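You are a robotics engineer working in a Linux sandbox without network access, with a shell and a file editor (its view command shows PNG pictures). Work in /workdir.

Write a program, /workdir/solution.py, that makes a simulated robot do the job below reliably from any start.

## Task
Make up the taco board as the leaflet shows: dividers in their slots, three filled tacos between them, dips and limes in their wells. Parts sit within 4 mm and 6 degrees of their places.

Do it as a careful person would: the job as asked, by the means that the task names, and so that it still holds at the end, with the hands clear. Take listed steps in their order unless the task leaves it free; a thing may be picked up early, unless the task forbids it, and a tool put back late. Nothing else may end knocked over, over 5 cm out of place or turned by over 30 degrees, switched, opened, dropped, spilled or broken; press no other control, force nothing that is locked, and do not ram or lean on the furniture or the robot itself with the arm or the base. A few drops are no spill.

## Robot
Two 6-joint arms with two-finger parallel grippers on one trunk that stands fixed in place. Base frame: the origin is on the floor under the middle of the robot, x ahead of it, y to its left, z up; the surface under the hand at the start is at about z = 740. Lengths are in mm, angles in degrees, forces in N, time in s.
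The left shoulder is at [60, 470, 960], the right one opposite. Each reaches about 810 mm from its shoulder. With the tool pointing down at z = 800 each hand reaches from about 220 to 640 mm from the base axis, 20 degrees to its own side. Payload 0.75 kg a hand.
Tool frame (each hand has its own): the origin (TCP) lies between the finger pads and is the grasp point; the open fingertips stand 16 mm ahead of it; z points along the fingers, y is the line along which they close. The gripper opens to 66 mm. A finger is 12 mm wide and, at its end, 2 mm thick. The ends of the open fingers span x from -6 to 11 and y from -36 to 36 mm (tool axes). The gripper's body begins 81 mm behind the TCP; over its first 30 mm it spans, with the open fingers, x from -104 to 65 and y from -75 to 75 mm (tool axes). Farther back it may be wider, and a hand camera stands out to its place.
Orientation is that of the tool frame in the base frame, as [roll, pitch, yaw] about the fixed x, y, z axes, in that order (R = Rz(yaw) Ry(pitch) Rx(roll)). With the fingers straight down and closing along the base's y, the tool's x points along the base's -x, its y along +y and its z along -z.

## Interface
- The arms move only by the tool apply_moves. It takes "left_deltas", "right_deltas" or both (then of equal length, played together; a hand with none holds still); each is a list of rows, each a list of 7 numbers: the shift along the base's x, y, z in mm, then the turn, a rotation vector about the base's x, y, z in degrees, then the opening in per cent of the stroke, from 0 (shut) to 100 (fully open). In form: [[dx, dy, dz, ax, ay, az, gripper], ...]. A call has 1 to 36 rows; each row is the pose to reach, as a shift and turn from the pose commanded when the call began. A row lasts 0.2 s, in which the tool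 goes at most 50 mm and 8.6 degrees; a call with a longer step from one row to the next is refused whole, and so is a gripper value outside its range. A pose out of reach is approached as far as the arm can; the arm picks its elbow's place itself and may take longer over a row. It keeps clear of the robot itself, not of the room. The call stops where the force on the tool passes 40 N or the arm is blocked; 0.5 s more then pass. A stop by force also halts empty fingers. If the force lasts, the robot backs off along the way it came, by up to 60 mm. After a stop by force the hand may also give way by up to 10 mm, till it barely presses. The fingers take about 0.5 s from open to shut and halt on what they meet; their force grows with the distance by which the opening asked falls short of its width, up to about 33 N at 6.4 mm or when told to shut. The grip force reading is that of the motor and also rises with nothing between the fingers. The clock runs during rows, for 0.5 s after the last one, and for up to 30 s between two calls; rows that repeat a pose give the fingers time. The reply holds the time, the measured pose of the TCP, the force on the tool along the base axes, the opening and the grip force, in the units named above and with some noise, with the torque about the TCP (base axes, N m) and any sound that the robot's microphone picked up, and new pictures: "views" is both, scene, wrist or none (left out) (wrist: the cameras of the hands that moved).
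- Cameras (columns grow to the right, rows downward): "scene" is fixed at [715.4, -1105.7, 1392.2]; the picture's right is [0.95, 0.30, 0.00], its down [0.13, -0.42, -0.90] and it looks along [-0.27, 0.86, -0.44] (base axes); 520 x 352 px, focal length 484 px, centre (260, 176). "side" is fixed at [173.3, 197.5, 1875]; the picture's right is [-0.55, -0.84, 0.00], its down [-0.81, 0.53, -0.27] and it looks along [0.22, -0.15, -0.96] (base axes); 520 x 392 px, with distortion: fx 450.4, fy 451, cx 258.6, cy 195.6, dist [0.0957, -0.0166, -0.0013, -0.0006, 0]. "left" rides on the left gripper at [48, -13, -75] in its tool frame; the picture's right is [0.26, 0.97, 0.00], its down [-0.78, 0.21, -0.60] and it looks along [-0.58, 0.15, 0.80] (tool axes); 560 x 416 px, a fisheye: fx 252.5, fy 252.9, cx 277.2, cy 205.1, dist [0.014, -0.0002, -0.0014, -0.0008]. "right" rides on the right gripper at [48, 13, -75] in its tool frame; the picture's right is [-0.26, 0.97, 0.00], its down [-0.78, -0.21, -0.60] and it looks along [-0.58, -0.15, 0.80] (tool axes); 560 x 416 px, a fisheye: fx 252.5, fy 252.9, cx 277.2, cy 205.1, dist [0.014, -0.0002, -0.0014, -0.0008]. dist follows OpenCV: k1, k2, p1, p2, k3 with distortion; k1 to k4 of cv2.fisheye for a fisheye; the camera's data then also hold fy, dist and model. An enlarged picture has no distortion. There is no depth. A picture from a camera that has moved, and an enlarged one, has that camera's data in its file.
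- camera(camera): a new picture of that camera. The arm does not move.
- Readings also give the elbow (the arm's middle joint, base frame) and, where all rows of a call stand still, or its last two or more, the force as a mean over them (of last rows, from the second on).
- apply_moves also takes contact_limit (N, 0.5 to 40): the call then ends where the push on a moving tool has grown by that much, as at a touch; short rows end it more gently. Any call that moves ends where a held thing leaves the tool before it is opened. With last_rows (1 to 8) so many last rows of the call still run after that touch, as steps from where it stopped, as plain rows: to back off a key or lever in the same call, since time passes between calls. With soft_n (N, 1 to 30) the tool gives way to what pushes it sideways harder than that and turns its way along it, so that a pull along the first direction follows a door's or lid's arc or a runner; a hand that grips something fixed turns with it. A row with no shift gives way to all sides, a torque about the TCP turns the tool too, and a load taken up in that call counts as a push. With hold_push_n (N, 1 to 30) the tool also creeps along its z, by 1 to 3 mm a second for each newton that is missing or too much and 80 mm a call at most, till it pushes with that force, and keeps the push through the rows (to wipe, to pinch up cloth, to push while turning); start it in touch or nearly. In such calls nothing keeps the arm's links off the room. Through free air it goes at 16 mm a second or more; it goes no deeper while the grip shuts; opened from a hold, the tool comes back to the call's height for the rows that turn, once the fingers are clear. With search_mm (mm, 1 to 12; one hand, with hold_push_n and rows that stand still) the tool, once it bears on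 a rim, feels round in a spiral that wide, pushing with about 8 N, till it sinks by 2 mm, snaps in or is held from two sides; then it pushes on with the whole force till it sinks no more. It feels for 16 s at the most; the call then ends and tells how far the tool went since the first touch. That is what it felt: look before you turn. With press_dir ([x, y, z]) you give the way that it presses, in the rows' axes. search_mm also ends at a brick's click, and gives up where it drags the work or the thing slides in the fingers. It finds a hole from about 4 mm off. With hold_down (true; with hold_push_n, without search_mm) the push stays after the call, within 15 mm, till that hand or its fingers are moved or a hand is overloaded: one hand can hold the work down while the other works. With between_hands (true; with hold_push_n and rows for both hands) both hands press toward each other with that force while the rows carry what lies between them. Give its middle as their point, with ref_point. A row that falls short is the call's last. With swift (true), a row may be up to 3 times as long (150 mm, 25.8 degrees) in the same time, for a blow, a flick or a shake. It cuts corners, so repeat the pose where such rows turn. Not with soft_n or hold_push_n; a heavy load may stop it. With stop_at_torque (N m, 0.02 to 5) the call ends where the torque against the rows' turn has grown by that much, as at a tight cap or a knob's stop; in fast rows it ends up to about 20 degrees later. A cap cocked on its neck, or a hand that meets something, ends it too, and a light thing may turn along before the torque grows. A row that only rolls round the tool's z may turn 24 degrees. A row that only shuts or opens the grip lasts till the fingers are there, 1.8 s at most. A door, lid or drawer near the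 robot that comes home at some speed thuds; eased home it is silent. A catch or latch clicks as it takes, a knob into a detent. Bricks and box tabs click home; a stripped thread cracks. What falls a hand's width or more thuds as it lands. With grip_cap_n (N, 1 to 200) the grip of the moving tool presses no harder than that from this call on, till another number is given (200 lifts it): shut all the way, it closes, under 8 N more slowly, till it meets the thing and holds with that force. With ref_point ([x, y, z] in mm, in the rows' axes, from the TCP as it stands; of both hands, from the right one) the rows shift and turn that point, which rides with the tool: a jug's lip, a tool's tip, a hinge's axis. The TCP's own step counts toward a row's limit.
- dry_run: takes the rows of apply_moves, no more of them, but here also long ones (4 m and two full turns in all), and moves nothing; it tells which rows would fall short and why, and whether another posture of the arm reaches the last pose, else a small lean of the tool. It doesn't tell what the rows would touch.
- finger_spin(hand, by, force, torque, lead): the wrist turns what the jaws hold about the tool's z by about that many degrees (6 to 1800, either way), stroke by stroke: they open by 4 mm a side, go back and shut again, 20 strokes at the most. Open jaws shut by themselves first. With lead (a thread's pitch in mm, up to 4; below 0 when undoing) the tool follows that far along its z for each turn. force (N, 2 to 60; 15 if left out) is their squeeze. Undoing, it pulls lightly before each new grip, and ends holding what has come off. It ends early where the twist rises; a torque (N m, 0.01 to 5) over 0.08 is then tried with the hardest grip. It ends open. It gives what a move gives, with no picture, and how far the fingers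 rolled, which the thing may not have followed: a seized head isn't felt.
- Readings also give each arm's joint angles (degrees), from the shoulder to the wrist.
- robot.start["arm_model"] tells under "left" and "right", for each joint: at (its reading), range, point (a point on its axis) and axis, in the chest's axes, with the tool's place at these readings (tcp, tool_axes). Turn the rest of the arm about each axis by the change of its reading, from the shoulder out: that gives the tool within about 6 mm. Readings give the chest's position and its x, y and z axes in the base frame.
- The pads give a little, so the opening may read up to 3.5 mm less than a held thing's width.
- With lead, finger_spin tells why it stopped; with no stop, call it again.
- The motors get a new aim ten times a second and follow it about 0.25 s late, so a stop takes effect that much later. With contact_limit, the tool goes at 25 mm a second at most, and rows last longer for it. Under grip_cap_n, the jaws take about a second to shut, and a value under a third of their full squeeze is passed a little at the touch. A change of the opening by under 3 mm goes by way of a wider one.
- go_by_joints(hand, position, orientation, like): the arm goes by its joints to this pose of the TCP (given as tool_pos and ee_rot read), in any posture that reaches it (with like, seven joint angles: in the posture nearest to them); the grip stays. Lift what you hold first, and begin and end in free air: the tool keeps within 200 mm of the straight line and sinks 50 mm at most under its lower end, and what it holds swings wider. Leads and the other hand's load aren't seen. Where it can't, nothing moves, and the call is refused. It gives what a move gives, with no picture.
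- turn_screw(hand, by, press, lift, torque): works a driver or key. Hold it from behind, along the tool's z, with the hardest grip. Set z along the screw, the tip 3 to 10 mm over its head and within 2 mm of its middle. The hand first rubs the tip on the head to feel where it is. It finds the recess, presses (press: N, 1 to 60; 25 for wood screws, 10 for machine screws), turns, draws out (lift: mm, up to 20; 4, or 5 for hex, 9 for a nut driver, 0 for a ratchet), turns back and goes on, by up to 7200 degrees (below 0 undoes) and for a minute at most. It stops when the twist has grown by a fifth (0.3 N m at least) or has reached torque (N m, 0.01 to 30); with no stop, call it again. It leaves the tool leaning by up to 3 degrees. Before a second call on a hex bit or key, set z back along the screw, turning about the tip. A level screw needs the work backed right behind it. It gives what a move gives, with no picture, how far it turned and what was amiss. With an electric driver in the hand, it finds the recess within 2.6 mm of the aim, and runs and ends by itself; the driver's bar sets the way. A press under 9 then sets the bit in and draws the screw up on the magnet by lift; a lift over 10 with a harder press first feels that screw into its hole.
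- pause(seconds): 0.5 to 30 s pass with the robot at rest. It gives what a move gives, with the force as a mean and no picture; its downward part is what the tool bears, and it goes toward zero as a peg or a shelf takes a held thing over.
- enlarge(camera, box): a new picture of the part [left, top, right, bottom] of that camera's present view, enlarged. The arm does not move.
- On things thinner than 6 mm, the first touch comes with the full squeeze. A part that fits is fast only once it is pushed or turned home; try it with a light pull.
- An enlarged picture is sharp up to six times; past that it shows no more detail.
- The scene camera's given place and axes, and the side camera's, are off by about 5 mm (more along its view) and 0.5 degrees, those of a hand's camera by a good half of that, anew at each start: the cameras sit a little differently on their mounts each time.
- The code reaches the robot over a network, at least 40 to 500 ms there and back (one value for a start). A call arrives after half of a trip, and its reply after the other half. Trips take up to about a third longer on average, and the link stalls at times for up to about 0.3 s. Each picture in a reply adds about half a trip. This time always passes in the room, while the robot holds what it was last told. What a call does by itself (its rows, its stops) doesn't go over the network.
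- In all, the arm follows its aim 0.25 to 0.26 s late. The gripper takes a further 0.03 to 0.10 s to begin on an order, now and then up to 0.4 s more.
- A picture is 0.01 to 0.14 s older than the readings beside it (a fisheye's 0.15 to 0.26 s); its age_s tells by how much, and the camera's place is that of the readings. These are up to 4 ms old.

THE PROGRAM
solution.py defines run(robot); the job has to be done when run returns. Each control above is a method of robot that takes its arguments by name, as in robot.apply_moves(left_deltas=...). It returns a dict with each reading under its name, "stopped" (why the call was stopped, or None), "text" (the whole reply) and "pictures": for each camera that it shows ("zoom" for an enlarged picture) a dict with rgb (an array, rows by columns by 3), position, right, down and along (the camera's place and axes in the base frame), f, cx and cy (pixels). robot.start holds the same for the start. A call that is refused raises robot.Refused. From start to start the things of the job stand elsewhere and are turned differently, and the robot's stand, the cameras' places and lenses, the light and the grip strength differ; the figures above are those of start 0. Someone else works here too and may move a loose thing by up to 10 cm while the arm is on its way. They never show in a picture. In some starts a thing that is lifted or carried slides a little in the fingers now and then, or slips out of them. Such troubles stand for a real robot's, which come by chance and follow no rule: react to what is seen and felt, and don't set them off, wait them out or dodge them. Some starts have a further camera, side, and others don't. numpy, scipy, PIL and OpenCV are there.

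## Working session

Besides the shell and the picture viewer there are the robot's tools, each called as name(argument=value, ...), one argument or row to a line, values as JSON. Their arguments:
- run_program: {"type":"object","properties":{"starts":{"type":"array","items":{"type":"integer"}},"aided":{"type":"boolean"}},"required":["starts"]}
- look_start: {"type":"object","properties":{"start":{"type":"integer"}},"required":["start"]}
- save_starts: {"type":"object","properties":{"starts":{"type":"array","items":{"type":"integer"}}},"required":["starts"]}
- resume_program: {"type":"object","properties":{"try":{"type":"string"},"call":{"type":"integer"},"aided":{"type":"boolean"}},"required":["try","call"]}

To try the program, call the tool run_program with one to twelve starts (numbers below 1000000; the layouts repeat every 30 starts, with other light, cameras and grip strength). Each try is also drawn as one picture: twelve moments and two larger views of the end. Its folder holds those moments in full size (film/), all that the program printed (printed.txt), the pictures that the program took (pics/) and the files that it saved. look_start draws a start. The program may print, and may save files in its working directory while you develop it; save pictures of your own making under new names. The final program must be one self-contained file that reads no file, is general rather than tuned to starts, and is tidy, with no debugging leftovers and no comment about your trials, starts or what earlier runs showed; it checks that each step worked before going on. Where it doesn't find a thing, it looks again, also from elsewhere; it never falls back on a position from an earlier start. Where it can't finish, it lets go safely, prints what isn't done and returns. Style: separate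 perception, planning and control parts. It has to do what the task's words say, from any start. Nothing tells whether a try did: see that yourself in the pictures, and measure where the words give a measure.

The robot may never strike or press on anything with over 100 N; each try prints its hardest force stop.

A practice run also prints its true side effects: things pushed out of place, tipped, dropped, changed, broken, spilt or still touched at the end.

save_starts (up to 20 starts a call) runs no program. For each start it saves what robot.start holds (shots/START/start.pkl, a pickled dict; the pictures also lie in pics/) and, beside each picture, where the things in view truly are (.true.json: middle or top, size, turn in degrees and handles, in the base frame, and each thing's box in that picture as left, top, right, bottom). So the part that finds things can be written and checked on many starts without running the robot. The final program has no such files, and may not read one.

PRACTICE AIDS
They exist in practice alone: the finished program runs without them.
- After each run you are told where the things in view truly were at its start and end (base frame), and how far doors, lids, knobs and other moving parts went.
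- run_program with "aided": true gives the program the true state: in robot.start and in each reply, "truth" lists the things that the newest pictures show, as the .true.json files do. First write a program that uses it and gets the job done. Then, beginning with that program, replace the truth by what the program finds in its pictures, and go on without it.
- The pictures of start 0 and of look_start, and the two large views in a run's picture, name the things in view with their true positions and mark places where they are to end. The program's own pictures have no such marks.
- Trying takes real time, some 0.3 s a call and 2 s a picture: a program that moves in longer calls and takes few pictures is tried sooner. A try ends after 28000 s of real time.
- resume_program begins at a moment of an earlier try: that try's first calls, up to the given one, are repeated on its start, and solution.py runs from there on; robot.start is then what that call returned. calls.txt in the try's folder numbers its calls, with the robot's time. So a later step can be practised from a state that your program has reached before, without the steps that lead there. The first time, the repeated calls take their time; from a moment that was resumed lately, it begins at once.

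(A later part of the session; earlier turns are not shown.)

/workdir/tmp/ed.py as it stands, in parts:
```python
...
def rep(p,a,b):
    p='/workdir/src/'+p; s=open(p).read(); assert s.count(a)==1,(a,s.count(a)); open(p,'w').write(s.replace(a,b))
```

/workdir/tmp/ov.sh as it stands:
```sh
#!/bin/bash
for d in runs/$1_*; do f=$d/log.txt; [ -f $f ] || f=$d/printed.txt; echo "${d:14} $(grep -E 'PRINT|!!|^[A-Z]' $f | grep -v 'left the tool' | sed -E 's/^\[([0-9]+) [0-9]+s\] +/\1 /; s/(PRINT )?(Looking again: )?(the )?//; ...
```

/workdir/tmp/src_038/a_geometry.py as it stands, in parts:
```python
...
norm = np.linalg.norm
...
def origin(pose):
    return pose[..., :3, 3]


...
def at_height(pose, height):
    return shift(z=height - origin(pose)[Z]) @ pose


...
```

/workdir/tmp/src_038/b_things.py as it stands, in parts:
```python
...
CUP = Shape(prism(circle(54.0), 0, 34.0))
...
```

```bash
cd /workdir; export OMP_NUM_THREADS=1; S=300 python3 tmp/sk.py '038_*344' 255 256 '038_*394' 287 294 '038_*414' 280 283; sed -n '/^class Match/,/^def search/p' src/d_perception.py | head -50; sed -n '/    def locate(self/,/    def locate_held/p' src/d_scene.py; grep -n '"white"' src/d_perception.py src/b_things.py | head -3; sed -n '/    def material/,/^class\|^def/p' src/d_perception.py | head -24
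```

```text
class Match:
    """A pose found in a view.

    It tells how firmly the pose is fixed (information), how much of the thing shows (share), how well its edges
    fit (support; on its worst side, weakest), how its colour stands out from what is around (colour), and how
    much of it has that colour (inside).
    """

    pose: np.ndarray
    information: np.ndarray = field(default_factory=lambda: np.zeros((6, 6)))
    share: float = 0.0
    support: float = 0.0
    colour: float = 0.0
    inside: float = 0.0
    weakest: float = 0.0

    @property
    def quality(self):
        return self.support + 0.7 * self.colour

    @property
    def credit(self):
        """The quality for a thing that isn't expected here, and so has to show for the most part and on all sides."""
        return self.quality - 1.5 * max(0.55 - self.share, 0) - 1.5 * max(0.24 - self.weakest, 0)

    @property
    def convincing(self):
        """Enough for a thing that is expected here; with clear edges, its colour need not stand out."""
        return (self.share > 0.2 and self.weakest > 0.12
                and (self.support > 0.22 and self.quality > 0.47 or self.support > 0.32 and self.inside > 0.4))


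def search(views, kind, pose, others, span):
    def locate(self, part, view, held=()):
        """Bring a standing part's pose up to date; False if the view doesn't show it near there."""
        others = self.things(part) + list(held)
        if tilt(part.pose) > 5:
            leaning = triangulate(part.kind, part.pose, [view], others)
            if leaning.share > 0.6 and leaning.support > max(home_in(view, part.kind, part.pose, others, 0.5).support + 0.04, 0.4):
                part.pose = leaning.pose
        match = home_in(view, part.kind, part.pose, others, 0.5)
        if match.quality < 0.7 and self._stands_alone(part, part.pose):
            for x, y in ((0, 18), (0, -18), (25, 0), (-25, 0)):
                rival = home_in(view, part.kind, part.pose @ shift(x, y), others, 0.5)
                if rival.quality > match.quality + 0.1 and self._stands_alone(part, rival.pose):
                    match = rival
        if match.support < 0.36 and (rival := gauge(view, part.kind, match.pose, others)).support > match.support + 0.12:
            match = rival
        sketch("locate", view, part.kind, part.pose, match, others)  #DEV
        if match.convincing:
            part.pose = at_height(match.pose, origin(part.pose)[Z])
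        return match.convincing

    def as_seen(self, part, view, leeway):
        """A part's pose for the hand to go by: if it stands alone, at the height that the view shows, within the leeway."""
        if self._stands_alone(part, part.pose):
            match = gauge(view, part.kind, part.pose, self.things(part))
            seen = shift(z=-LOOMING.get(part.kind, 0.0)) @ match.pose
            step = origin(seen) - origin(part.pose)
            note("   gauged", step, match.support)  #DEV
            if match.convincing and match.share > 0.5 and norm(step) < 11 and abs(step[Z]) < leeway:
                return seen
        return part.pose

    def _stands_alone(self, part, pose):
        return all(overlap(Thing(part.kind, pose), other) < 0.2
                   for other in [*self.loose, *self.placed.values()] if other is not part)

    def forget_moved(self, point, views):
        """Forget the loose parts near a point that the views don't show as they were."""
        for part in [part for part in self.loose if norm(part.middle[:2] - point[:2]) < 150]:
            others = self.things(part)
            telling = best_views(views, part.kind, part.pose, others, 3)
            if telling and rated(part.kind, part.pose, telling, others).support < 0.33:
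                self.loose.remove(part)

    def track_around(self, part, view):
        """Bring up to date the poses of the loose parts, and of any tray's rim, near a part."""
        for other in self.loose:
            if 0 < norm(other.middle - part.middle) < part.kind.shape.radius + other.kind.shape.radius + 30:
                match = home_in(view, other.kind, other.pose, self.things(other), 1.5)
                sketch("near", view, other.kind, other.pose, match, self.things(other))  #DEV
                if match.share > 0.7 and match.support > 0.4 and self._stands_alone(other, match.pose):
                    other.pose = at_height(match.pose, origin(other.pose)[Z])
        for tray in (thing for thing in self.furniture if thing.kind is TRAY):
            beyond = (abs(origin(inv(tray.pose) @ part.pose)[:2]) - TRAY.shape.size[:2] / 2).max()
            if abs(beyond) < part.kind.shape.radius + 30:
                others = self.things(tray)
                start = search([view], TRAY_RIM, tray.pose, others, [14, 14, 0, 0, 0, 4])
                match = fit(view, TRAY_RIM, start, others, [8, 8, 0.3, 0.05, 0.05, 3], tray.pose, (6.0, 4.0, 2.5))
                sketch("tray", view, TRAY, tray.pose, match, others)  #DEV
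                if match.support > 0.45:
                    tray.pose = level(match.pose, TABLE)

    def check_seat(self, part, view):
        """See whether a part thought to be down in its hole rests on the rim instead, at one side or all round."""
        kind, others = part.kind, self.things(part)
        slope = np.degrees(WELL_DEPTH / kind.shape.size[X])
        perches = [shift(z=WELL_DEPTH)] + [turn(Z, yaw) @ shift(1.5, 0, WELL_DEPTH / 2) @ turn(Y, -slope) @ turn(Z, -yaw)
                                           for yaw in range(0, 360, kind.period or 60)]
        seated, *perched = [fit(view, kind, part.pose @ change, others, [3, 3, 0.5, 0.3, 0.3, 2 if kind.period else 1e-3],
                                reaches=(7.0, 4.0, 2.5, 2.0)) for change in [np.eye(4)] + perches]
        best = max(perched, key=lambda match: match.support)
        note("  seat", seated.support, np.array([match.support for match in perched]) * 100)  #DEV
        if best.support > seated.support + 0.08:
            part.pose = best.pose

    def locate_held(self, part, view):
src/d_perception.py:17:    "white": [(164, 151, 136), (185, 180, 178), (230, 216, 199), (220, 228, 240), (254, 252, 244)],
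src/b_things.py:151:CREAM = Kind("cream dip", CUP, 0, ("white",))
src/b_things.py:152:SALSA = Kind("salsa dip", CUP, 0, ("white", "red"), face=("red",))
    def material(self, names):
        """How likely each pixel is to show one of the materials.

        On the wooden table, beech stands out only as brighter; in a glare, meat differs from walnut only by its speckles.
        """
        likely = sum(MATERIALS.get(name, 0) for name in names)[self.cells]
        if "bright wood" in names:
            excess = self.tones[..., 0] - cv2.blur(self.tones[..., 0], (41, 41))
            likely = np.maximum(likely, MATERIALS["table"][self.cells] * np.clip(6 * excess, 0, 1))
        if "speckles" in names:
            excess = abs(self.tones[..., 0] - cv2.medianBlur(self.tones[..., 0].copy(), 5))
            brown = np.minimum(sum(MATERIALS[name] for name in ("meat", "walnut", "plastic")), 1)[self.cells]
            likely = np.maximum(likely, brown * np.clip(100 * cv2.blur(np.minimum(excess, 0.04), (7, 7)) - 0.8, 0, 1))
        return likely

    def shows(self, points, others=()):
        """Which points lie in the picture, hidden by neither the fingers nor the other things."""
        shown = sample(self.free, self.project(points)) > 0.9
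        centre = points.mean(0)
        sight, extent = centre - self.eye, norm(points - centre, axis=1).max()
        for thing in others:
            nearest = self.eye + sight * np.clip((thing.middle - self.eye) @ sight / (sight @ sight), 0, 1)
            if norm(thing.middle - nearest) < extent + norm(thing.kind.shape.size) / 2:
                for planes in thing.kind.shape.planes:
```

View /workdir/tmp/a.png

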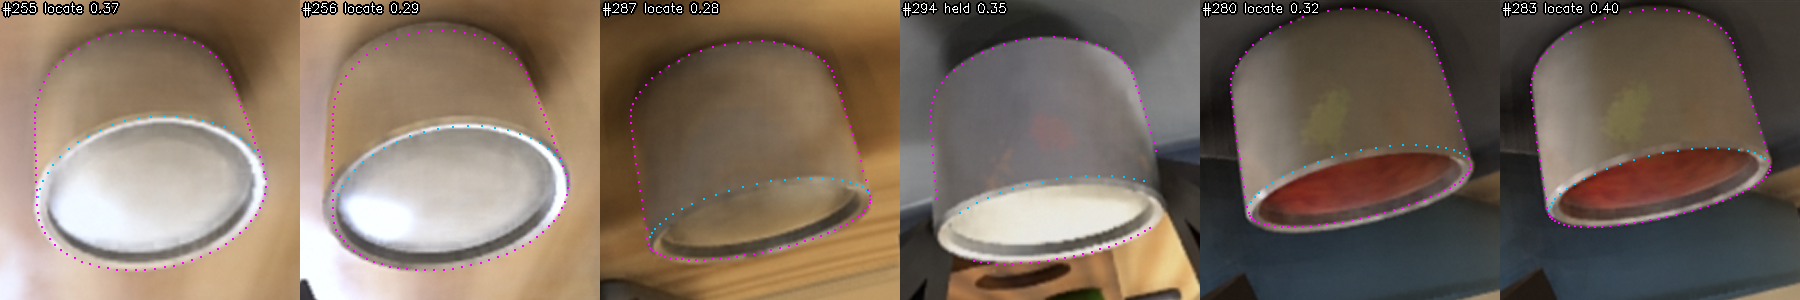

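```bash
cd /workdir/tmp; export OMP_NUM_THREADS=1; cat > e46.py <<'E'
from ed import *
rep('d_scene.py',"""        if match.convincing:
            part.pose = at_height(match.pose, origin(part.pose)[Z])
        return match.convincing

    def as_seen""","""        unmoved = norm(origin(match.pose) - origin(part.pose)) < 4.5
        seen = match.convincing or part.kind.shape is CUP and unmoved and match.support > 0.22  # in shadow a cup is faint
        if seen:
            part.pose = at_height(match.pose, origin(part.pose)[Z])
        return seen

    def as_seen""")
E
python3 e46.py; cd ..; ./build.sh; rm -rf tmp/src_040; cp -r src tmp/src_040; cat runs/0{24,25,29,35,38}_*/log.txt | grep -oE "the [a-z ]+ (slipped out|has slid)" | sort | uniq -c | tr '\n' ';'; echo; for d in runs/038_*; do echo -n "${d:14}: "; grep REVIEW $d/log.txt | tail -7 | sed -E 's/.*REVIEW (.).*\[(.*)\]/\1 \2/' | awk '{printf "%s %.1f/%.0f ", $1, sqrt($2^2+$3^2), $5}'; echo; done
```

```text
2434 solution.py
      2 the avocado slice slipped out;      6 the cheese slipped out;      2 the cream dip slipped out;      1 the divider has slid;      2 the divider slipped out;     13 the meat slipped out;
338: t 1.4/2 a 0.8/0 t 1.8/-0 l 1.0/0 l 0.7/0 s 1.5/0 c 1.1/0 
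339: t 2.7/2 a 0.8/2 t 2.5/-0 l 1.9/0 l 0.7/0 s 1.0/0 c 1.1/0 
344: t 2.0/0 a 0.4/0 t 0.4/0 l 1.0/0 l 1.5/0 s 0.1/0 c 0.8/0 
346: t 0.8/1 a 0.4/0 t 2.3/0 l 3.2/0 l 1.1/0 s 1.8/0 c 1.0/0 
350: t 0.3/0 a 0.6/-0 t 0.3/-1 l 0.4/0 l 1.6/0 s 2.6/0 c 1.4/0 
357: t 0.4/0 a 0.4/-0 t 1.1/1 l 0.3/0 l 0.4/0 s 1.6/0 c 2.0/0 
361: t 1.0/1 a 1.0/-1 t 0.1/-1 l 0.7/0 l 2.5/0 s 2.9/0 c 1.6/0 
365: t 2.7/2 a 0.9/-1 t 1.6/0 l 1.3/0 l 2.5/0 s 3.1/0 c 2.4/0 
377: t 1.0/2 a 1.7/0 t 3.0/2 l 1.0/0 l 0.6/0 s 3.3/0 c 0.8/0 
389: 
394: t 1.7/-0 a 1.3/0 t 0.9/0 l 0.6/0 l 1.3/0 s 1.2/0 c 1.6/0 
414: a 0.5/0 t 2.9/0 s 1.6/1 l 0.2/0 l 0.7/0 s 2.7/0 c 1.9/0 
```

run_program(
  starts=[419,395,369,333,336,340,341,345,348,351,352,353],
)

```text
start 419: the program ran to its end; ended at 1472 s after 396 calls; force stops 0; side effects: none; picture: runs/040_start419/film.png
truly, at the start (base frame, mm): taco board middle [468.0, 159.0, 752.0], turned -89.0 degrees; taco divider middle [359.0, 568.0, 766.0], turned -90.0 degrees; taco divider middle [359.0, 508.0, 766.0], turned -90.0 degrees; taco divider middle [359.0, 448.0, 766.0], turned -90.0 degrees; taco divider middle [359.0, 388.0, 766.0], turned -90.0 degrees; stand-up shell middle [418.0, 688.0, 770.0], turned 72.0 degrees; taco meat portion middle [547.0, -78.0, 754.0], turned -90.0 degrees; cheese stick middle [696.0, -154.0, 746.0], turned -107.0 degrees; tomato slice middle [284.0, 262.0, 746.0], turned 168.0 degrees; stand-up shell middle [601.0, 424.0, 774.0], turned 0.0 degrees; taco meat portion middle [547.0, -134.0, 754.0], turned -90.0 degrees; cheese stick middle [398.0, -86.0, 750.0], turned 162.0 degrees; avocado slice middle [243.0, -338.0, 746.0], turned -168.0 degrees; stand-up shell middle [490.0, 406.0,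 774.0], turned 85.0 degrees; taco meat portion middle [547.0, -190.0, 754.0], turned -90.0 degrees; cheese stick middle [460.0, -126.0, 750.0], turned -5.0 degrees
truly, at the end (base frame, mm): taco board middle [468.0, 159.0, 752.0], turned -89.0 degrees; taco divider middle [500.0, 228.0, 776.0], turned -89.0 degrees; taco divider middle [500.0, 295.0, 776.0], turned -89.0 degrees; taco divider middle [502.0, 91.0, 776.0], turned -89.0 degrees; taco divider middle [501.0, 159.0, 776.0], turned -89.0 degrees; stand-up shell middle [501.0, 193.0, 794.0], turned 92.0 degrees; taco meat portion middle [501.0, 125.0, 777.0], turned -89.0 degrees; cheese stick middle [502.0, 125.0, 793.0], turned -89.0 degrees; tomato slice middle [500.0, 259.0, 805.0], turned -89.0 degrees; stand-up shell middle [502.0, 125.0, 794.0], turned 92.0 degrees; taco meat portion middle [500.0, 259.0, 777.0], turned -89.0 degrees; cheese stick middle [501.0, 260.0, 793.0], turned -89.0 degrees; avocado slice middle [500.0, 193.0, 805.0], turned -88.0 degrees; stand-up shell middle [500.0, 260.0, 794.0], turned 91.0 degrees; taco meat portion middle [502.0, 193.0, 777.0], turned -88.0 degrees; cheese stick middle [501.0, 194.0, 793.0], turned -88.0 degrees

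start 395: the program ran to its end; ended at 1539 s after 446 calls; force stops 0; side effects: none; picture: runs/040_start395/film.png
truly, at the start (base frame, mm): taco board middle [505.0, 59.0, 752.0], turned -88.0 degrees; taco divider middle [409.0, 468.0, 766.0], turned -90.0 degrees; taco divider middle [409.0, 408.0, 766.0], turned -90.0 degrees; taco divider middle [434.0, 349.0, 766.0], turned -81.0 degrees; taco divider middle [409.0, 288.0, 766.0], turned -90.0 degrees; stand-up shell middle [569.0, 463.0, 774.0], turned -90.0 degrees; taco meat portion middle [758.0, -281.0, 750.0], turned 166.0 degrees; cheese stick middle [604.0, -187.0, 750.0], turned -114.0 degrees; tomato slice middle [368.0, -213.0, 750.0], turned 179.0 degrees; stand-up shell middle [569.0, 378.0, 774.0], turned -90.0 degrees; taco meat portion middle [442.0, -482.0, 750.0], turned 81.0 degrees; cheese stick middle [463.0, -203.0, 750.0], turned -23.0 degrees; avocado slice middle [335.0, 176.0, 746.0], turned -174.0 degrees; stand-up shell middle [561.0, 299.0, 774.0], turned -75.0 degrees; taco meat portion middle [597.0, -290.0, 754.0], turned -90.0 degrees; cheese stick middle [479.0, -290.0, 750.0], turned -90.0 degrees
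truly, at the end (base frame, mm): taco board middle [508.0, 57.0, 752.0], turned -89.0 degrees; taco divider middle [538.0, 193.0, 776.0], turned -89.0 degrees; taco divider middle [543.0, -10.0, 776.0], turned 92.0 degrees; taco divider middle [540.0, 126.0, 776.0], turned -88.0 degrees; taco divider middle [541.0, 57.0, 776.0], turned -89.0 degrees; stand-up shell middle [539.0, 159.0, 794.0], turned -89.0 degrees; taco meat portion middle [543.0, 25.0, 777.0], turned -89.0 degrees; cheese stick middle [543.0, 23.0, 793.0], turned -89.0 degrees; tomato slice middle [539.0, 159.0, 805.0], turned -89.0 degrees; stand-up shell middle [542.0, 93.0, 794.0], turned -88.0 degrees; taco meat portion middle [542.0, 158.0, 777.0], turned -90.0 degrees; cheese stick middle [541.0, 91.0, 793.0], turned 93.0 degrees; avocado slice middle [542.0, 93.0, 805.0], turned -89.0 degrees; stand-up shell middle [544.0, 26.0, 794.0], turned -89.0 degrees; taco meat portion middle [539.0, 94.0, 777.0], turned 92.0 degrees; cheese stick middle [541.0, 159.0, 793.0], turned 95.0 degrees

start 369: the program ran to its end; ended at 1454 s after 409 calls; force stops 0; side effects: none; picture: runs/040_start369/film.png
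truly, at the start (base frame, mm): taco board middle [513.0, 43.0, 752.0], turned -92.0 degrees; taco divider middle [433.0, 468.0, 766.0], turned -145.0 degrees; taco divider middle [409.0, 408.0, 766.0], turned -90.0 degrees; taco divider middle [409.0, 348.0, 766.0], turned -90.0 degrees; taco divider middle [409.0, 288.0, 766.0], turned -90.0 degrees; stand-up shell middle [569.0, 463.0, 774.0], turned -90.0 degrees; taco meat portion middle [597.0, -178.0, 754.0], turned -90.0 degrees; cheese stick middle [497.0, -191.0, 750.0], turned -137.0 degrees; tomato slice middle [335.0, -99.0, 746.0], turned -24.0 degrees; stand-up shell middle [569.0, 378.0, 774.0], turned -90.0 degrees; taco meat portion middle [597.0, -234.0, 754.0], turned -90.0 degrees; cheese stick middle [388.0, -477.0, 746.0], turned -132.0 degrees; avocado slice middle [311.0, -289.0, 746.0], turned 7.0 degrees; stand-up shell middle [332.0, 124.0, 770.0], turned 19.0 degrees; taco meat portion middle [597.0, -290.0, 754.0], turned -90.0 degrees; cheese stick middle [479.0, -290.0, 750.0], turned -90.0 degrees
truly, at the end (base frame, mm): taco board middle [516.0, 41.0, 752.0], turned -93.0 degrees; taco divider middle [548.0, 40.0, 776.0], turned -92.0 degrees; taco divider middle [545.0, -29.0, 776.0], turned 87.0 degrees; taco divider middle [551.0, 107.0, 776.0], turned -93.0 degrees; taco divider middle [555.0, 175.0, 776.0], turned -93.0 degrees; stand-up shell middle [554.0, 143.0, 794.0], turned -93.0 degrees; taco meat portion middle [548.0, 6.0, 777.0], turned -92.0 degrees; cheese stick middle [548.0, 6.0, 793.0], turned 87.0 degrees; tomato slice middle [549.0, 5.0, 805.0], turned -92.0 degrees; stand-up shell middle [549.0, 74.0, 794.0], turned -93.0 degrees; taco meat portion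 middle [550.0, 75.0, 777.0], turned 88.0 degrees; cheese stick middle [551.0, 72.0, 793.0], turned 87.0 degrees; avocado slice middle [551.0, 72.0, 805.0], turned -93.0 degrees; stand-up shell middle [548.0, 6.0, 794.0], turned 88.0 degrees; taco meat portion middle [553.0, 142.0, 777.0], turned 86.0 degrees; cheese stick middle [554.0, 144.0, 793.0], turned 85.0 degrees

start 333: the program ran to its end; ended at 1263 s after 377 calls; force stops 0; side effects: none; picture: runs/040_start333/film.png
truly, at the start (base frame, mm): taco board middle [413.0, 101.0, 752.0], turned -84.0 degrees; taco divider middle [341.0, 505.0, 766.0], turned 102.0 degrees; taco divider middle [309.0, 458.0, 766.0], turned -90.0 degrees; taco divider middle [333.0, 395.0, 766.0], turned 79.0 degrees; taco divider middle [309.0, 338.0, 766.0], turned -90.0 degrees; stand-up shell middle [469.0, 513.0, 774.0], turned -90.0 degrees; taco meat portion middle [656.0, -209.0, 750.0], turned -25.0 degrees; cheese stick middle [320.0, -124.0, 750.0], turned -100.0 degrees; tomato slice middle [236.0, 199.0, 746.0], turned -167.0 degrees; stand-up shell middle [469.0, 428.0, 774.0], turned -90.0 degrees; taco meat portion middle [525.0, -315.0, 754.0], turned 0.0 degrees; cheese stick middle [379.0, -184.0, 750.0], turned -90.0 degrees; avocado slice middle [404.0, -418.0, 746.0], turned 44.0 degrees; stand-up shell middle [446.0, 331.0, 774.0], turned -92.0 degrees; taco meat portion middle [497.0, -240.0, 754.0], turned -90.0 degrees; cheese stick middle [379.0, -240.0, 750.0], turned -90.0 degrees
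truly, at the end (base frame, mm): taco board middle [413.0, 101.0, 752.0], turned -85.0 degrees; taco divider middle [440.0, 172.0, 776.0], turned 95.0 degrees; taco divider middle [446.0, 104.0, 776.0], turned -85.0 degrees; taco divider middle [433.0, 239.0, 776.0], turned 95.0 degrees; taco divider middle [453.0, 36.0, 776.0], turned -85.0 degrees; stand-up shell middle [437.0, 206.0, 794.0], turned -84.0 degrees; taco meat portion middle [449.0, 70.0, 777.0], turned -86.0 degrees; cheese stick middle [449.0, 72.0, 793.0], turned 97.0 degrees; tomato slice middle [448.0, 72.0, 805.0], turned -85.0 degrees; stand-up shell middle [443.0, 137.0, 794.0], turned -85.0 degrees; taco meat portion middle [443.0, 136.0, 777.0], turned -86.0 degrees; cheese stick middle [445.0, 137.0, 793.0], turned -85.0 degrees; avocado slice middle [443.0, 137.0, 805.0], turned -85.0 degrees; stand-up shell middle [449.0, 70.0, 794.0], turned -85.0 degrees; taco meat portion middle [436.0, 206.0, 777.0], turned 94.0 degrees; cheese stick middle [436.0, 206.0, 793.0], turned -84.0 degrees

start 336: the program ran to its end; ended at 886 s after 204 calls; force stops 0; side effects: none; picture: runs/040_start336/film.png
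truly, at the start (base frame, mm): taco board middle [452.0, 150.0, 752.0], turned -89.0 degrees; taco divider middle [359.0, 568.0, 766.0], turned -90.0 degrees; taco divider middle [359.0, 508.0, 766.0], turned -90.0 degrees; taco divider middle [359.0, 448.0, 766.0], turned -90.0 degrees; taco divider middle [359.0, 388.0, 766.0], turned -90.0 degrees; stand-up shell middle [519.0, 563.0, 774.0], turned -90.0 degrees; taco meat portion middle [547.0, -78.0, 754.0], turned -90.0 degrees; cheese stick middle [429.0, -78.0, 750.0], turned -90.0 degrees; tomato slice middle [282.0, 231.0, 746.0], turned 107.0 degrees; stand-up shell middle [519.0, 478.0, 774.0], turned -90.0 degrees; taco meat portion middle [547.0, -134.0, 754.0], turned -90.0 degrees; cheese stick middle [429.0, -134.0, 750.0], turned -90.0 degrees; avocado slice middle [267.0, 79.0, 746.0], turned -19.0 degrees; stand-up shell middle [519.0, 393.0, 774.0], turned -90.0 degrees; taco meat portion middle [547.0, -190.0, 754.0], turned -90.0 degrees; cheese stick middle [429.0, -190.0, 750.0], turned -90.0 degrees
truly, at the end (base frame, mm): taco board middle [452.0, 150.0, 752.0], turned -89.0 degrees; taco divider middle [485.0, 218.0, 776.0], turned -89.0 degrees; taco divider middle [484.0, 286.0, 776.0], turned -90.0 degrees; taco divider middle [485.0, 153.0, 777.0], turned -89.0 degrees; taco divider middle [486.0, 81.0, 777.0], turned -89.0 degrees; stand-up shell middle [483.0, 188.0, 794.0], turned -89.0 degrees; taco meat portion middle [547.0, -78.0, 754.0], turned -90.0 degrees; cheese stick middle [429.0, -78.0, 750.0], turned -90.0 degrees; tomato slice middle [282.0, 231.0, 746.0], turned 107.0 degrees; stand-up shell middle [482.0, 252.0, 794.0], turned -89.0 degrees; taco meat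 portion middle [547.0, -134.0, 754.0], turned -90.0 degrees; cheese stick middle [429.0, -134.0, 750.0], turned -90.0 degrees; avocado slice middle [267.0, 79.0, 746.0], turned -19.0 degrees; stand-up shell middle [484.0, 117.0, 797.0], turned -89.0 degrees; taco meat portion middle [503.0, 115.0, 783.0], turned -89.0 degrees; cheese stick middle [429.0, -190.0, 750.0], turned -90.0 degrees

start 340: the program ran to its end; ended at 1289 s after 349 calls; force stops 0; side effects: none; picture: runs/040_start340/film.png
truly, at the start (base frame, mm): taco board middle [414.0, 94.0, 752.0], turned -90.0 degrees; taco divider middle [309.0, 518.0, 766.0], turned -90.0 degrees; taco divider middle [336.0, 452.0, 766.0], turned 113.0 degrees; taco divider middle [309.0, 398.0, 766.0], turned -90.0 degrees; taco divider middle [309.0, 338.0, 766.0], turned -90.0 degrees; stand-up shell middle [435.0, 537.0, 774.0], turned 87.0 degrees; taco meat portion middle [497.0, -128.0, 754.0], turned -90.0 degrees; cheese stick middle [379.0, -128.0, 750.0], turned -90.0 degrees; tomato slice middle [269.0, -155.0, 750.0], turned -112.0 degrees; stand-up shell middle [469.0, 428.0, 774.0], turned -90.0 degrees; taco meat portion middle [497.0, -184.0, 754.0], turned -90.0 degrees; cheese stick middle [379.0, -184.0, 750.0], turned -90.0 degrees; avocado slice middle [233.0, 94.0, 746.0], turned 4.0 degrees; stand-up shell middle [446.0, 351.0, 774.0], turned -84.0 degrees; taco meat portion middle [497.0, -240.0, 754.0], turned -90.0 degrees; cheese stick middle [379.0, -240.0, 750.0], turned -90.0 degrees
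truly, at the end (base frame, mm): taco board middle [415.0, 93.0, 752.0], turned -90.0 degrees; taco divider middle [447.0, 229.0, 776.0], turned -90.0 degrees; taco divider middle [448.0, 93.0, 776.0], turned 90.0 degrees; taco divider middle [447.0, 161.0, 776.0], turned -90.0 degrees; taco divider middle [447.0, 26.0, 776.0], turned -90.0 degrees; stand-up shell middle [449.0, 128.0, 794.0], turned 90.0 degrees; taco meat portion middle [448.0, 57.0, 777.0], turned -91.0 degrees; cheese stick middle [449.0, 59.0, 793.0], turned -90.0 degrees; tomato slice middle [448.0, 59.0, 805.0], turned -91.0 degrees; stand-up shell middle [448.0, 196.0, 794.0], turned -89.0 degrees; taco meat portion middle [447.0, 129.0, 777.0], turned -90.0 degrees; cheese stick middle [448.0, 127.0, 793.0], turned -90.0 degrees; avocado slice middle [449.0, 128.0, 805.0], turned -90.0 degrees; stand-up shell middle [449.0, 58.0, 794.0], turned -91.0 degrees; taco meat portion middle [448.0, 196.0, 777.0], turned -91.0 degrees; cheese stick middle [449.0, 195.0, 793.0], turned -90.0 degrees

start 341: the program ran to its end; ended at 1144 s after 317 calls; force stops 0; side effects: none; picture: runs/040_start341/film.png
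truly, at the start (base frame, mm): taco board middle [398.0, 38.0, 752.0], turned -90.0 degrees; taco divider middle [303.0, 463.0, 766.0], turned -91.0 degrees; taco divider middle [301.0, 403.0, 766.0], turned -91.0 degrees; taco divider middle [322.0, 353.0, 766.0], turned -108.0 degrees; taco divider middle [298.0, 283.0, 766.0], turned -91.0 degrees; stand-up shell middle [462.0, 454.0, 774.0], turned -91.0 degrees; taco meat portion middle [497.0, -178.0, 754.0], turned -90.0 degrees; cheese stick middle [379.0, -178.0, 750.0], turned -90.0 degrees; tomato slice middle [233.0, -92.0, 746.0], turned -130.0 degrees; stand-up shell middle [460.0, 369.0, 774.0], turned -91.0 degrees; taco meat portion middle [497.0, -234.0, 754.0], turned -90.0 degrees; cheese stick middle [390.0, -371.0, 750.0], turned -85.0 degrees; avocado slice middle [351.0, -304.0, 750.0], turned -125.0 degrees; stand-up shell middle [458.0, 284.0, 774.0], turned -91.0 degrees; taco meat portion middle [497.0, -290.0, 754.0], turned -90.0 degrees; cheese stick middle [309.0, -455.0, 746.0], turned -130.0 degrees
truly, at the end (base frame, mm): taco board middle [398.0, 38.0, 752.0], turned -90.0 degrees; taco divider middle [431.0, -30.0, 776.0], turned 90.0 degrees; taco divider middle [431.0, 38.0, 776.0], turned -90.0 degrees; taco divider middle [433.0, 174.0, 776.0], turned -91.0 degrees; taco divider middle [431.0, 106.0, 776.0], turned -90.0 degrees; stand-up shell middle [431.0, 140.0, 794.0], turned -90.0 degrees; taco meat portion middle [430.0, 71.0, 777.0], turned -91.0 degrees; cheese stick middle [431.0, 141.0, 793.0], turned 90.0 degrees; tomato slice middle [431.0, 140.0, 805.0], turned -90.0 degrees; stand-up shell middle [432.0, 71.0, 794.0], turned -90.0 degrees; taco meat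 portion middle [430.0, 140.0, 777.0], turned 90.0 degrees; cheese stick middle [431.0, 3.0, 793.0], turned -87.0 degrees; avocado slice middle [432.0, 72.0, 805.0], turned -91.0 degrees; stand-up shell middle [431.0, 4.0, 794.0], turned -91.0 degrees; taco meat portion middle [432.0, 4.0, 777.0], turned -91.0 degrees; cheese stick middle [431.0, 72.0, 793.0], turned 90.0 degrees

start 345: the program ran to its end; ended at 1264 s after 379 calls; force stops 0; side effects: none; picture: runs/040_start345/film.png
truly, at the start (base frame, mm): taco board middle [491.0, 52.0, 752.0], turned -88.0 degrees; taco divider middle [409.0, 468.0, 766.0], turned -90.0 degrees; taco divider middle [409.0, 408.0, 766.0], turned -90.0 degrees; taco divider middle [409.0, 348.0, 766.0], turned -90.0 degrees; taco divider middle [409.0, 288.0, 766.0], turned -90.0 degrees; stand-up shell middle [569.0, 463.0, 774.0], turned -90.0 degrees; taco meat portion middle [707.0, -218.0, 750.0], turned -50.0 degrees; cheese stick middle [455.0, -182.0, 750.0], turned -70.0 degrees; tomato slice middle [331.0, -79.0, 746.0], turned 138.0 degrees; stand-up shell middle [569.0, 378.0, 774.0], turned -90.0 degrees; taco meat portion middle [587.0, -257.0, 754.0], turned 79.0 degrees; cheese stick middle [466.0, -233.0, 750.0], turned -90.0 degrees; avocado slice middle [330.0, 168.0, 746.0], turned -16.0 degrees; stand-up shell middle [569.0, 293.0, 774.0], turned -90.0 degrees; taco meat portion middle [474.0, -483.0, 750.0], turned 147.0 degrees; cheese stick middle [600.0, -367.0, 750.0], turned -27.0 degrees
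truly, at the end (base frame, mm): taco board middle [493.0, 51.0, 752.0], turned -88.0 degrees; taco divider middle [521.0, 187.0, 776.0], turned -88.0 degrees; taco divider middle [528.0, -16.0, 776.0], turned 92.0 degrees; taco divider middle [525.0, 51.0, 776.0], turned -88.0 degrees; taco divider middle [523.0, 120.0, 776.0], turned -88.0 degrees; stand-up shell middle [521.0, 154.0, 794.0], turned -88.0 degrees; taco meat portion middle [526.0, 19.0, 777.0], turned -87.0 degrees; cheese stick middle [521.0, 153.0, 793.0], turned 92.0 degrees; tomato slice middle [521.0, 154.0, 805.0], turned -88.0 degrees; stand-up shell middle [524.0, 86.0, 794.0], turned -86.0 degrees; taco meat portion middle [521.0, 154.0, 777.0], turned -88.0 degrees; cheese stick middle [525.0, 86.0, 793.0], turned -87.0 degrees; avocado slice middle [524.0, 86.0, 805.0], turned -87.0 degrees; stand-up shell middle [527.0, 18.0, 794.0], turned -88.0 degrees; taco meat portion middle [524.0, 87.0, 777.0], turned 95.0 degrees; cheese stick middle [526.0, 19.0, 793.0], turned -88.0 degrees

start 348: the program ran to its end; ended at 1612 s after 453 calls; force stops 0; side effects: none; picture: runs/040_start348/film.png
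truly, at the start (base frame, mm): taco board middle [468.0, 97.0, 752.0], turned -91.0 degrees; taco divider middle [359.0, 518.0, 766.0], turned -90.0 degrees; taco divider middle [359.0, 458.0, 766.0], turned -90.0 degrees; taco divider middle [369.0, 413.0, 766.0], turned 88.0 degrees; taco divider middle [367.0, 347.0, 766.0], turned 82.0 degrees; stand-up shell middle [519.0, 513.0, 774.0], turned -90.0 degrees; taco meat portion middle [547.0, -128.0, 754.0], turned -90.0 degrees; cheese stick middle [429.0, -128.0, 750.0], turned -90.0 degrees; tomato slice middle [302.0, -2.0, 746.0], turned 34.0 degrees; stand-up shell middle [519.0, 428.0, 774.0], turned -90.0 degrees; taco meat portion middle [651.0, -214.0, 750.0], turned -164.0 degrees; cheese stick middle [384.0, -316.0, 750.0], turned -84.0 degrees; avocado slice middle [314.0, -229.0, 750.0], turned 70.0 degrees; stand-up shell middle [519.0, 343.0, 774.0], turned -90.0 degrees; taco meat portion middle [547.0, -240.0, 754.0], turned -90.0 degrees; cheese stick middle [429.0, -240.0, 750.0], turned -90.0 degrees
truly, at the end (base frame, mm): taco board middle [470.0, 95.0, 752.0], turned -91.0 degrees; taco divider middle [502.0, 95.0, 776.0], turned -90.0 degrees; taco divider middle [501.0, 26.0, 776.0], turned -91.0 degrees; taco divider middle [503.0, 163.0, 776.0], turned 89.0 degrees; taco divider middle [504.0, 231.0, 776.0], turned 89.0 degrees; stand-up shell middle [504.0, 196.0, 794.0], turned -91.0 degrees; taco meat portion middle [503.0, 197.0, 777.0], turned 90.0 degrees; cheese stick middle [502.0, 130.0, 793.0], turned 90.0 degrees; tomato slice middle [504.0, 197.0, 805.0], turned -91.0 degrees; stand-up shell middle [504.0, 131.0, 794.0], turned -91.0 degrees; taco meat portion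 middle [504.0, 130.0, 777.0], turned -91.0 degrees; cheese stick middle [509.0, 63.0, 793.0], turned 89.0 degrees; avocado slice middle [502.0, 129.0, 805.0], turned -91.0 degrees; stand-up shell middle [516.0, 61.0, 794.0], turned -90.0 degrees; taco meat portion middle [507.0, 61.0, 777.0], turned 90.0 degrees; cheese stick middle [503.0, 195.0, 793.0], turned 88.0 degrees

start 351: the program ran to its end; ended at 1468 s after 389 calls; force stops 0; side effects: none; picture: runs/040_start351/film.png
truly, at the start (base frame, mm): taco board middle [473.0, 92.0, 752.0], turned -90.0 degrees; taco divider middle [355.0, 507.0, 766.0], turned -90.0 degrees; taco divider middle [376.0, 436.0, 766.0], turned 122.0 degrees; taco divider middle [355.0, 387.0, 766.0], turned -90.0 degrees; taco divider middle [355.0, 327.0, 766.0], turned -90.0 degrees; stand-up shell middle [334.0, 640.0, 770.0], turned -88.0 degrees; taco meat portion middle [696.0, -181.0, 750.0], turned -18.0 degrees; cheese stick middle [313.0, -320.0, 750.0], turned -153.0 degrees; tomato slice middle [454.0, -236.0, 750.0], turned 102.0 degrees; stand-up shell middle [515.0, 417.0, 774.0], turned -90.0 degrees; taco meat portion middle [547.0, -184.0, 754.0], turned -90.0 degrees; cheese stick middle [429.0, -184.0, 750.0], turned -90.0 degrees; avocado slice middle [323.0, -136.0, 750.0], turned -106.0 degrees; stand-up shell middle [515.0, 332.0, 774.0], turned -90.0 degrees; taco meat portion middle [547.0, -240.0, 754.0], turned -90.0 degrees; cheese stick middle [268.0, 29.0, 746.0], turned -18.0 degrees
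truly, at the end (base frame, mm): taco board middle [475.0, 91.0, 752.0], turned -90.0 degrees; taco divider middle [507.0, 226.0, 776.0], turned -90.0 degrees; taco divider middle [508.0, 91.0, 776.0], turned 90.0 degrees; taco divider middle [508.0, 23.0, 776.0], turned -90.0 degrees; taco divider middle [508.0, 159.0, 776.0], turned -90.0 degrees; stand-up shell middle [509.0, 56.0, 794.0], turned -90.0 degrees; taco meat portion middle [509.0, 57.0, 777.0], turned 91.0 degrees; cheese stick middle [509.0, 55.0, 793.0], turned -90.0 degrees; tomato slice middle [506.0, 193.0, 805.0], turned -90.0 degrees; stand-up shell middle [507.0, 192.0, 794.0], turned -89.0 degrees; taco meat portion middle [507.0, 124.0, 777.0], turned 92.0 degrees; cheese stick middle [510.0, 123.0, 793.0], turned 87.0 degrees; avocado slice middle [507.0, 123.0, 805.0], turned -90.0 degrees; stand-up shell middle [508.0, 123.0, 794.0], turned -89.0 degrees; taco meat portion middle [507.0, 193.0, 777.0], turned 91.0 degrees; cheese stick middle [508.0, 194.0, 793.0], turned 90.0 degrees

start 352: the program ran to its end; ended at 1502 s after 390 calls; force stops 0; side effects: none; picture: runs/040_start352/film.png
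truly, at the start (base frame, mm): taco board middle [504.0, 150.0, 752.0], turned -90.0 degrees; taco divider middle [409.0, 568.0, 766.0], turned -90.0 degrees; taco divider middle [409.0, 508.0, 766.0], turned -90.0 degrees; taco divider middle [409.0, 448.0, 766.0], turned -90.0 degrees; taco divider middle [409.0, 388.0, 766.0], turned -90.0 degrees; stand-up shell middle [509.0, 551.0, 774.0], turned -25.0 degrees; taco meat portion middle [656.0, 180.0, 750.0], turned -160.0 degrees; cheese stick middle [479.0, -78.0, 750.0], turned -90.0 degrees; tomato slice middle [296.0, -25.0, 746.0], turned 152.0 degrees; stand-up shell middle [368.0, 692.0, 770.0], turned -97.0 degrees; taco meat portion middle [597.0, -134.0, 754.0], turned -90.0 degrees; cheese stick middle [591.0, -86.0, 750.0], turned -75.0 degrees; avocado slice middle [334.0, 77.0, 746.0], turned -54.0 degrees; stand-up shell middle [642.0, 540.0, 774.0], turned 10.0 degrees; taco meat portion middle [597.0, -190.0, 754.0], turned -90.0 degrees; cheese stick middle [479.0, -190.0, 750.0], turned -90.0 degrees
truly, at the end (base frame, mm): taco board middle [507.0, 150.0, 752.0], turned -91.0 degrees; taco divider middle [540.0, 149.0, 776.0], turned -91.0 degrees; taco divider middle [543.0, 285.0, 776.0], turned -91.0 degrees; taco divider middle [541.0, 216.0, 776.0], turned -91.0 degrees; taco divider middle [539.0, 81.0, 776.0], turned -91.0 degrees; stand-up shell middle [542.0, 183.0, 794.0], turned -91.0 degrees; taco meat portion middle [539.0, 115.0, 777.0], turned -90.0 degrees; cheese stick middle [542.0, 184.0, 793.0], turned 88.0 degrees; tomato slice middle [542.0, 252.0, 805.0], turned -92.0 degrees; stand-up shell middle [543.0, 251.0, 794.0], turned -91.0 degrees; taco meat portion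 middle [541.0, 182.0, 777.0], turned 89.0 degrees; cheese stick middle [542.0, 117.0, 793.0], turned 89.0 degrees; avocado slice middle [541.0, 184.0, 805.0], turned -92.0 degrees; stand-up shell middle [541.0, 115.0, 794.0], turned 89.0 degrees; taco meat portion middle [543.0, 251.0, 777.0], turned 89.0 degrees; cheese stick middle [544.0, 251.0, 793.0], turned 89.0 degrees

start 353: the program ran to its end; ended at 1267 s after 357 calls; force stops 0; side effects: none; picture: runs/040_start353/film.png
truly, at the start (base frame, mm): taco board middle [464.0, 95.0, 752.0], turned -88.0 degrees; taco divider middle [359.0, 518.0, 766.0], turned -90.0 degrees; taco divider middle [359.0, 458.0, 766.0], turned -90.0 degrees; taco divider middle [359.0, 398.0, 766.0], turned -90.0 degrees; taco divider middle [359.0, 338.0, 766.0], turned -90.0 degrees; stand-up shell middle [519.0, 513.0, 774.0], turned -90.0 degrees; taco meat portion middle [547.0, -128.0, 754.0], turned -90.0 degrees; cheese stick middle [721.0, -184.0, 746.0], turned -115.0 degrees; tomato slice middle [292.0, 60.0, 746.0], turned 8.0 degrees; stand-up shell middle [519.0, 428.0, 774.0], turned -90.0 degrees; taco meat portion middle [539.0, -224.0, 754.0], turned -15.0 degrees; cheese stick middle [442.0, -154.0, 750.0], turned 51.0 degrees; avocado slice middle [284.0, -20.0, 746.0], turned -93.0 degrees; stand-up shell middle [519.0, 343.0, 774.0], turned -90.0 degrees; taco meat portion middle [420.0, -392.0, 750.0], turned -100.0 degrees; cheese stick middle [429.0, -240.0, 750.0], turned -90.0 degrees
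truly, at the end (base frame, mm): taco board middle [464.0, 95.0, 752.0], turned -88.0 degrees; taco divider middle [497.0, 97.0, 776.0], turned -88.0 degrees; taco divider middle [495.0, 163.0, 776.0], turned -88.0 degrees; taco divider middle [493.0, 232.0, 776.0], turned -88.0 degrees; taco divider middle [499.0, 28.0, 776.0], turned -88.0 degrees; stand-up shell middle [500.0, 62.0, 794.0], turned -88.0 degrees; taco meat portion middle [493.0, 199.0, 777.0], turned 90.0 degrees; cheese stick middle [499.0, 61.0, 793.0], turned 92.0 degrees; tomato slice middle [494.0, 199.0, 805.0], turned -89.0 degrees; stand-up shell middle [494.0, 199.0, 794.0], turned -88.0 degrees; taco meat portion middle [495.0, 132.0, 777.0], turned -88.0 degrees; cheese stick middle [495.0, 131.0, 793.0], turned 91.0 degrees; avocado slice middle [495.0, 130.0, 805.0], turned -89.0 degrees; stand-up shell middle [496.0, 130.0, 794.0], turned -88.0 degrees; taco meat portion middle [500.0, 62.0, 777.0], turned 91.0 degrees; cheese stick middle [495.0, 199.0, 793.0], turned -89.0 degrees
```

```bash
cd /workdir; tmp/ov.sh 040;  for d in runs/040_*; do echo -n "${d:14}: "; grep REVIEW $d/log.txt | tail -7 | sed -E 's/.*REVIEW (.).*\[(.*)\]/\1 \2/' | awk '{printf "%s %.1f/%.0f ", $1, sqrt($2^2+$3^2), $5}'; echo; done
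```

```text
333 377 The taco board is made up.|
336 122 meat SLIP|130 a divider is no longer in its place.|131 a divider is no longer in its place.|132 a shell is no longer in its place.|133 shell LOST|152 no divider is in sight and in reach.|165 no divider is in sight and in reach.|178 no divider is in sight and in reach.|196 fingers missed the divider.|202 fingers missed the divider.|204 Not in place: divider, shell, meat, meat, meat, cheese, |
340 333 cream dip SH|349 The taco board is made up.|
341 317 The taco board is made up.|
345 379 The taco board is made up.|
348 146 meat SLIP|154 a shell is no longer in its place.|176 meat SH|207 a shell is no longer in its place.|225 a shell is no longer in its place.|402 lime LOST|407 lime LOST|453 Not in place: shell.|
351 158 !! right hand out of reach, approached as far as the arm|159 fingers missed the meat.|389 The taco board is made up.|
352 390 The taco board is made up.|
353 91 shell LOST|357 The taco board is made up.|
369 244 fingers missed the cheese.|246 cheese SH|259 tomato SH|347 lime SH|363 lime SH|389 cream dip SH|409 The taco board is made up.|
395 28 divider SH|133 meat SH|159 meat SH|160 meat SH|201 meat SH|299 a shell is no longer in its place.|323 tomato SH|446 The taco board is made up.|
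419 167 meat SLIP|195 cheese LOST|297 avocado SH|329 lime SH|396 The taco board is made up.|
333: t 0.9/0 a 0.3/-0 t 2.6/-2 l 1.8/0 l 1.2/0 s 1.4/0 c 2.1/0 
336: s 2.8/0 s 3.4/-0 s 15.4/16 d 0.5/0 d 0.8/0 s 2.8/0 s 3.5/0 
340: t 0.4/-0 a 2.1/-1 t 0.9/-1 l 1.4/0 l 0.2/0 s 2.4/0 c 1.0/0 
341: t 2.2/1 a 1.9/-0 t 1.0/0 l 0.7/0 l 1.2/0 s 2.9/0 c 1.3/0 
345: t 2.4/0 a 3.6/2 t 2.2/1 l 1.5/0 l 0.7/0 s 1.9/0 c 0.7/0 
348: t 2.5/0 a 0.9/0 t 0.2/1 l 0.8/0 l 2.1/0 s 2.1/0 c 1.9/0 
351: t 1.6/0 a 0.8/1 t 0.8/-0 l 0.9/0 l 1.6/0 s 2.0/0 c 1.7/0 
352: t 2.0/1 a 0.6/-0 t 1.6/1 l 0.3/0 l 1.4/0 s 3.0/0 c 0.7/0 
353: t 1.7/-1 a 1.0/-0 t 1.3/-2 l 2.1/0 l 0.8/0 s 3.0/0 c 0.9/0 
369: t 1.8/1 a 2.4/1 t 1.7/1 l 1.2/0 l 1.6/0 s 1.6/0 c 0.6/0 
395: t 1.2/2 a 2.4/-0 t 1.9/0 l 1.0/0 l 2.5/0 s 1.3/0 c 2.0/0 
419: t 0.8/0 a 0.3/0 t 0.8/-1 l 0.2/0 l 0.8/0 s 2.4/0 c 1.0/0 
```

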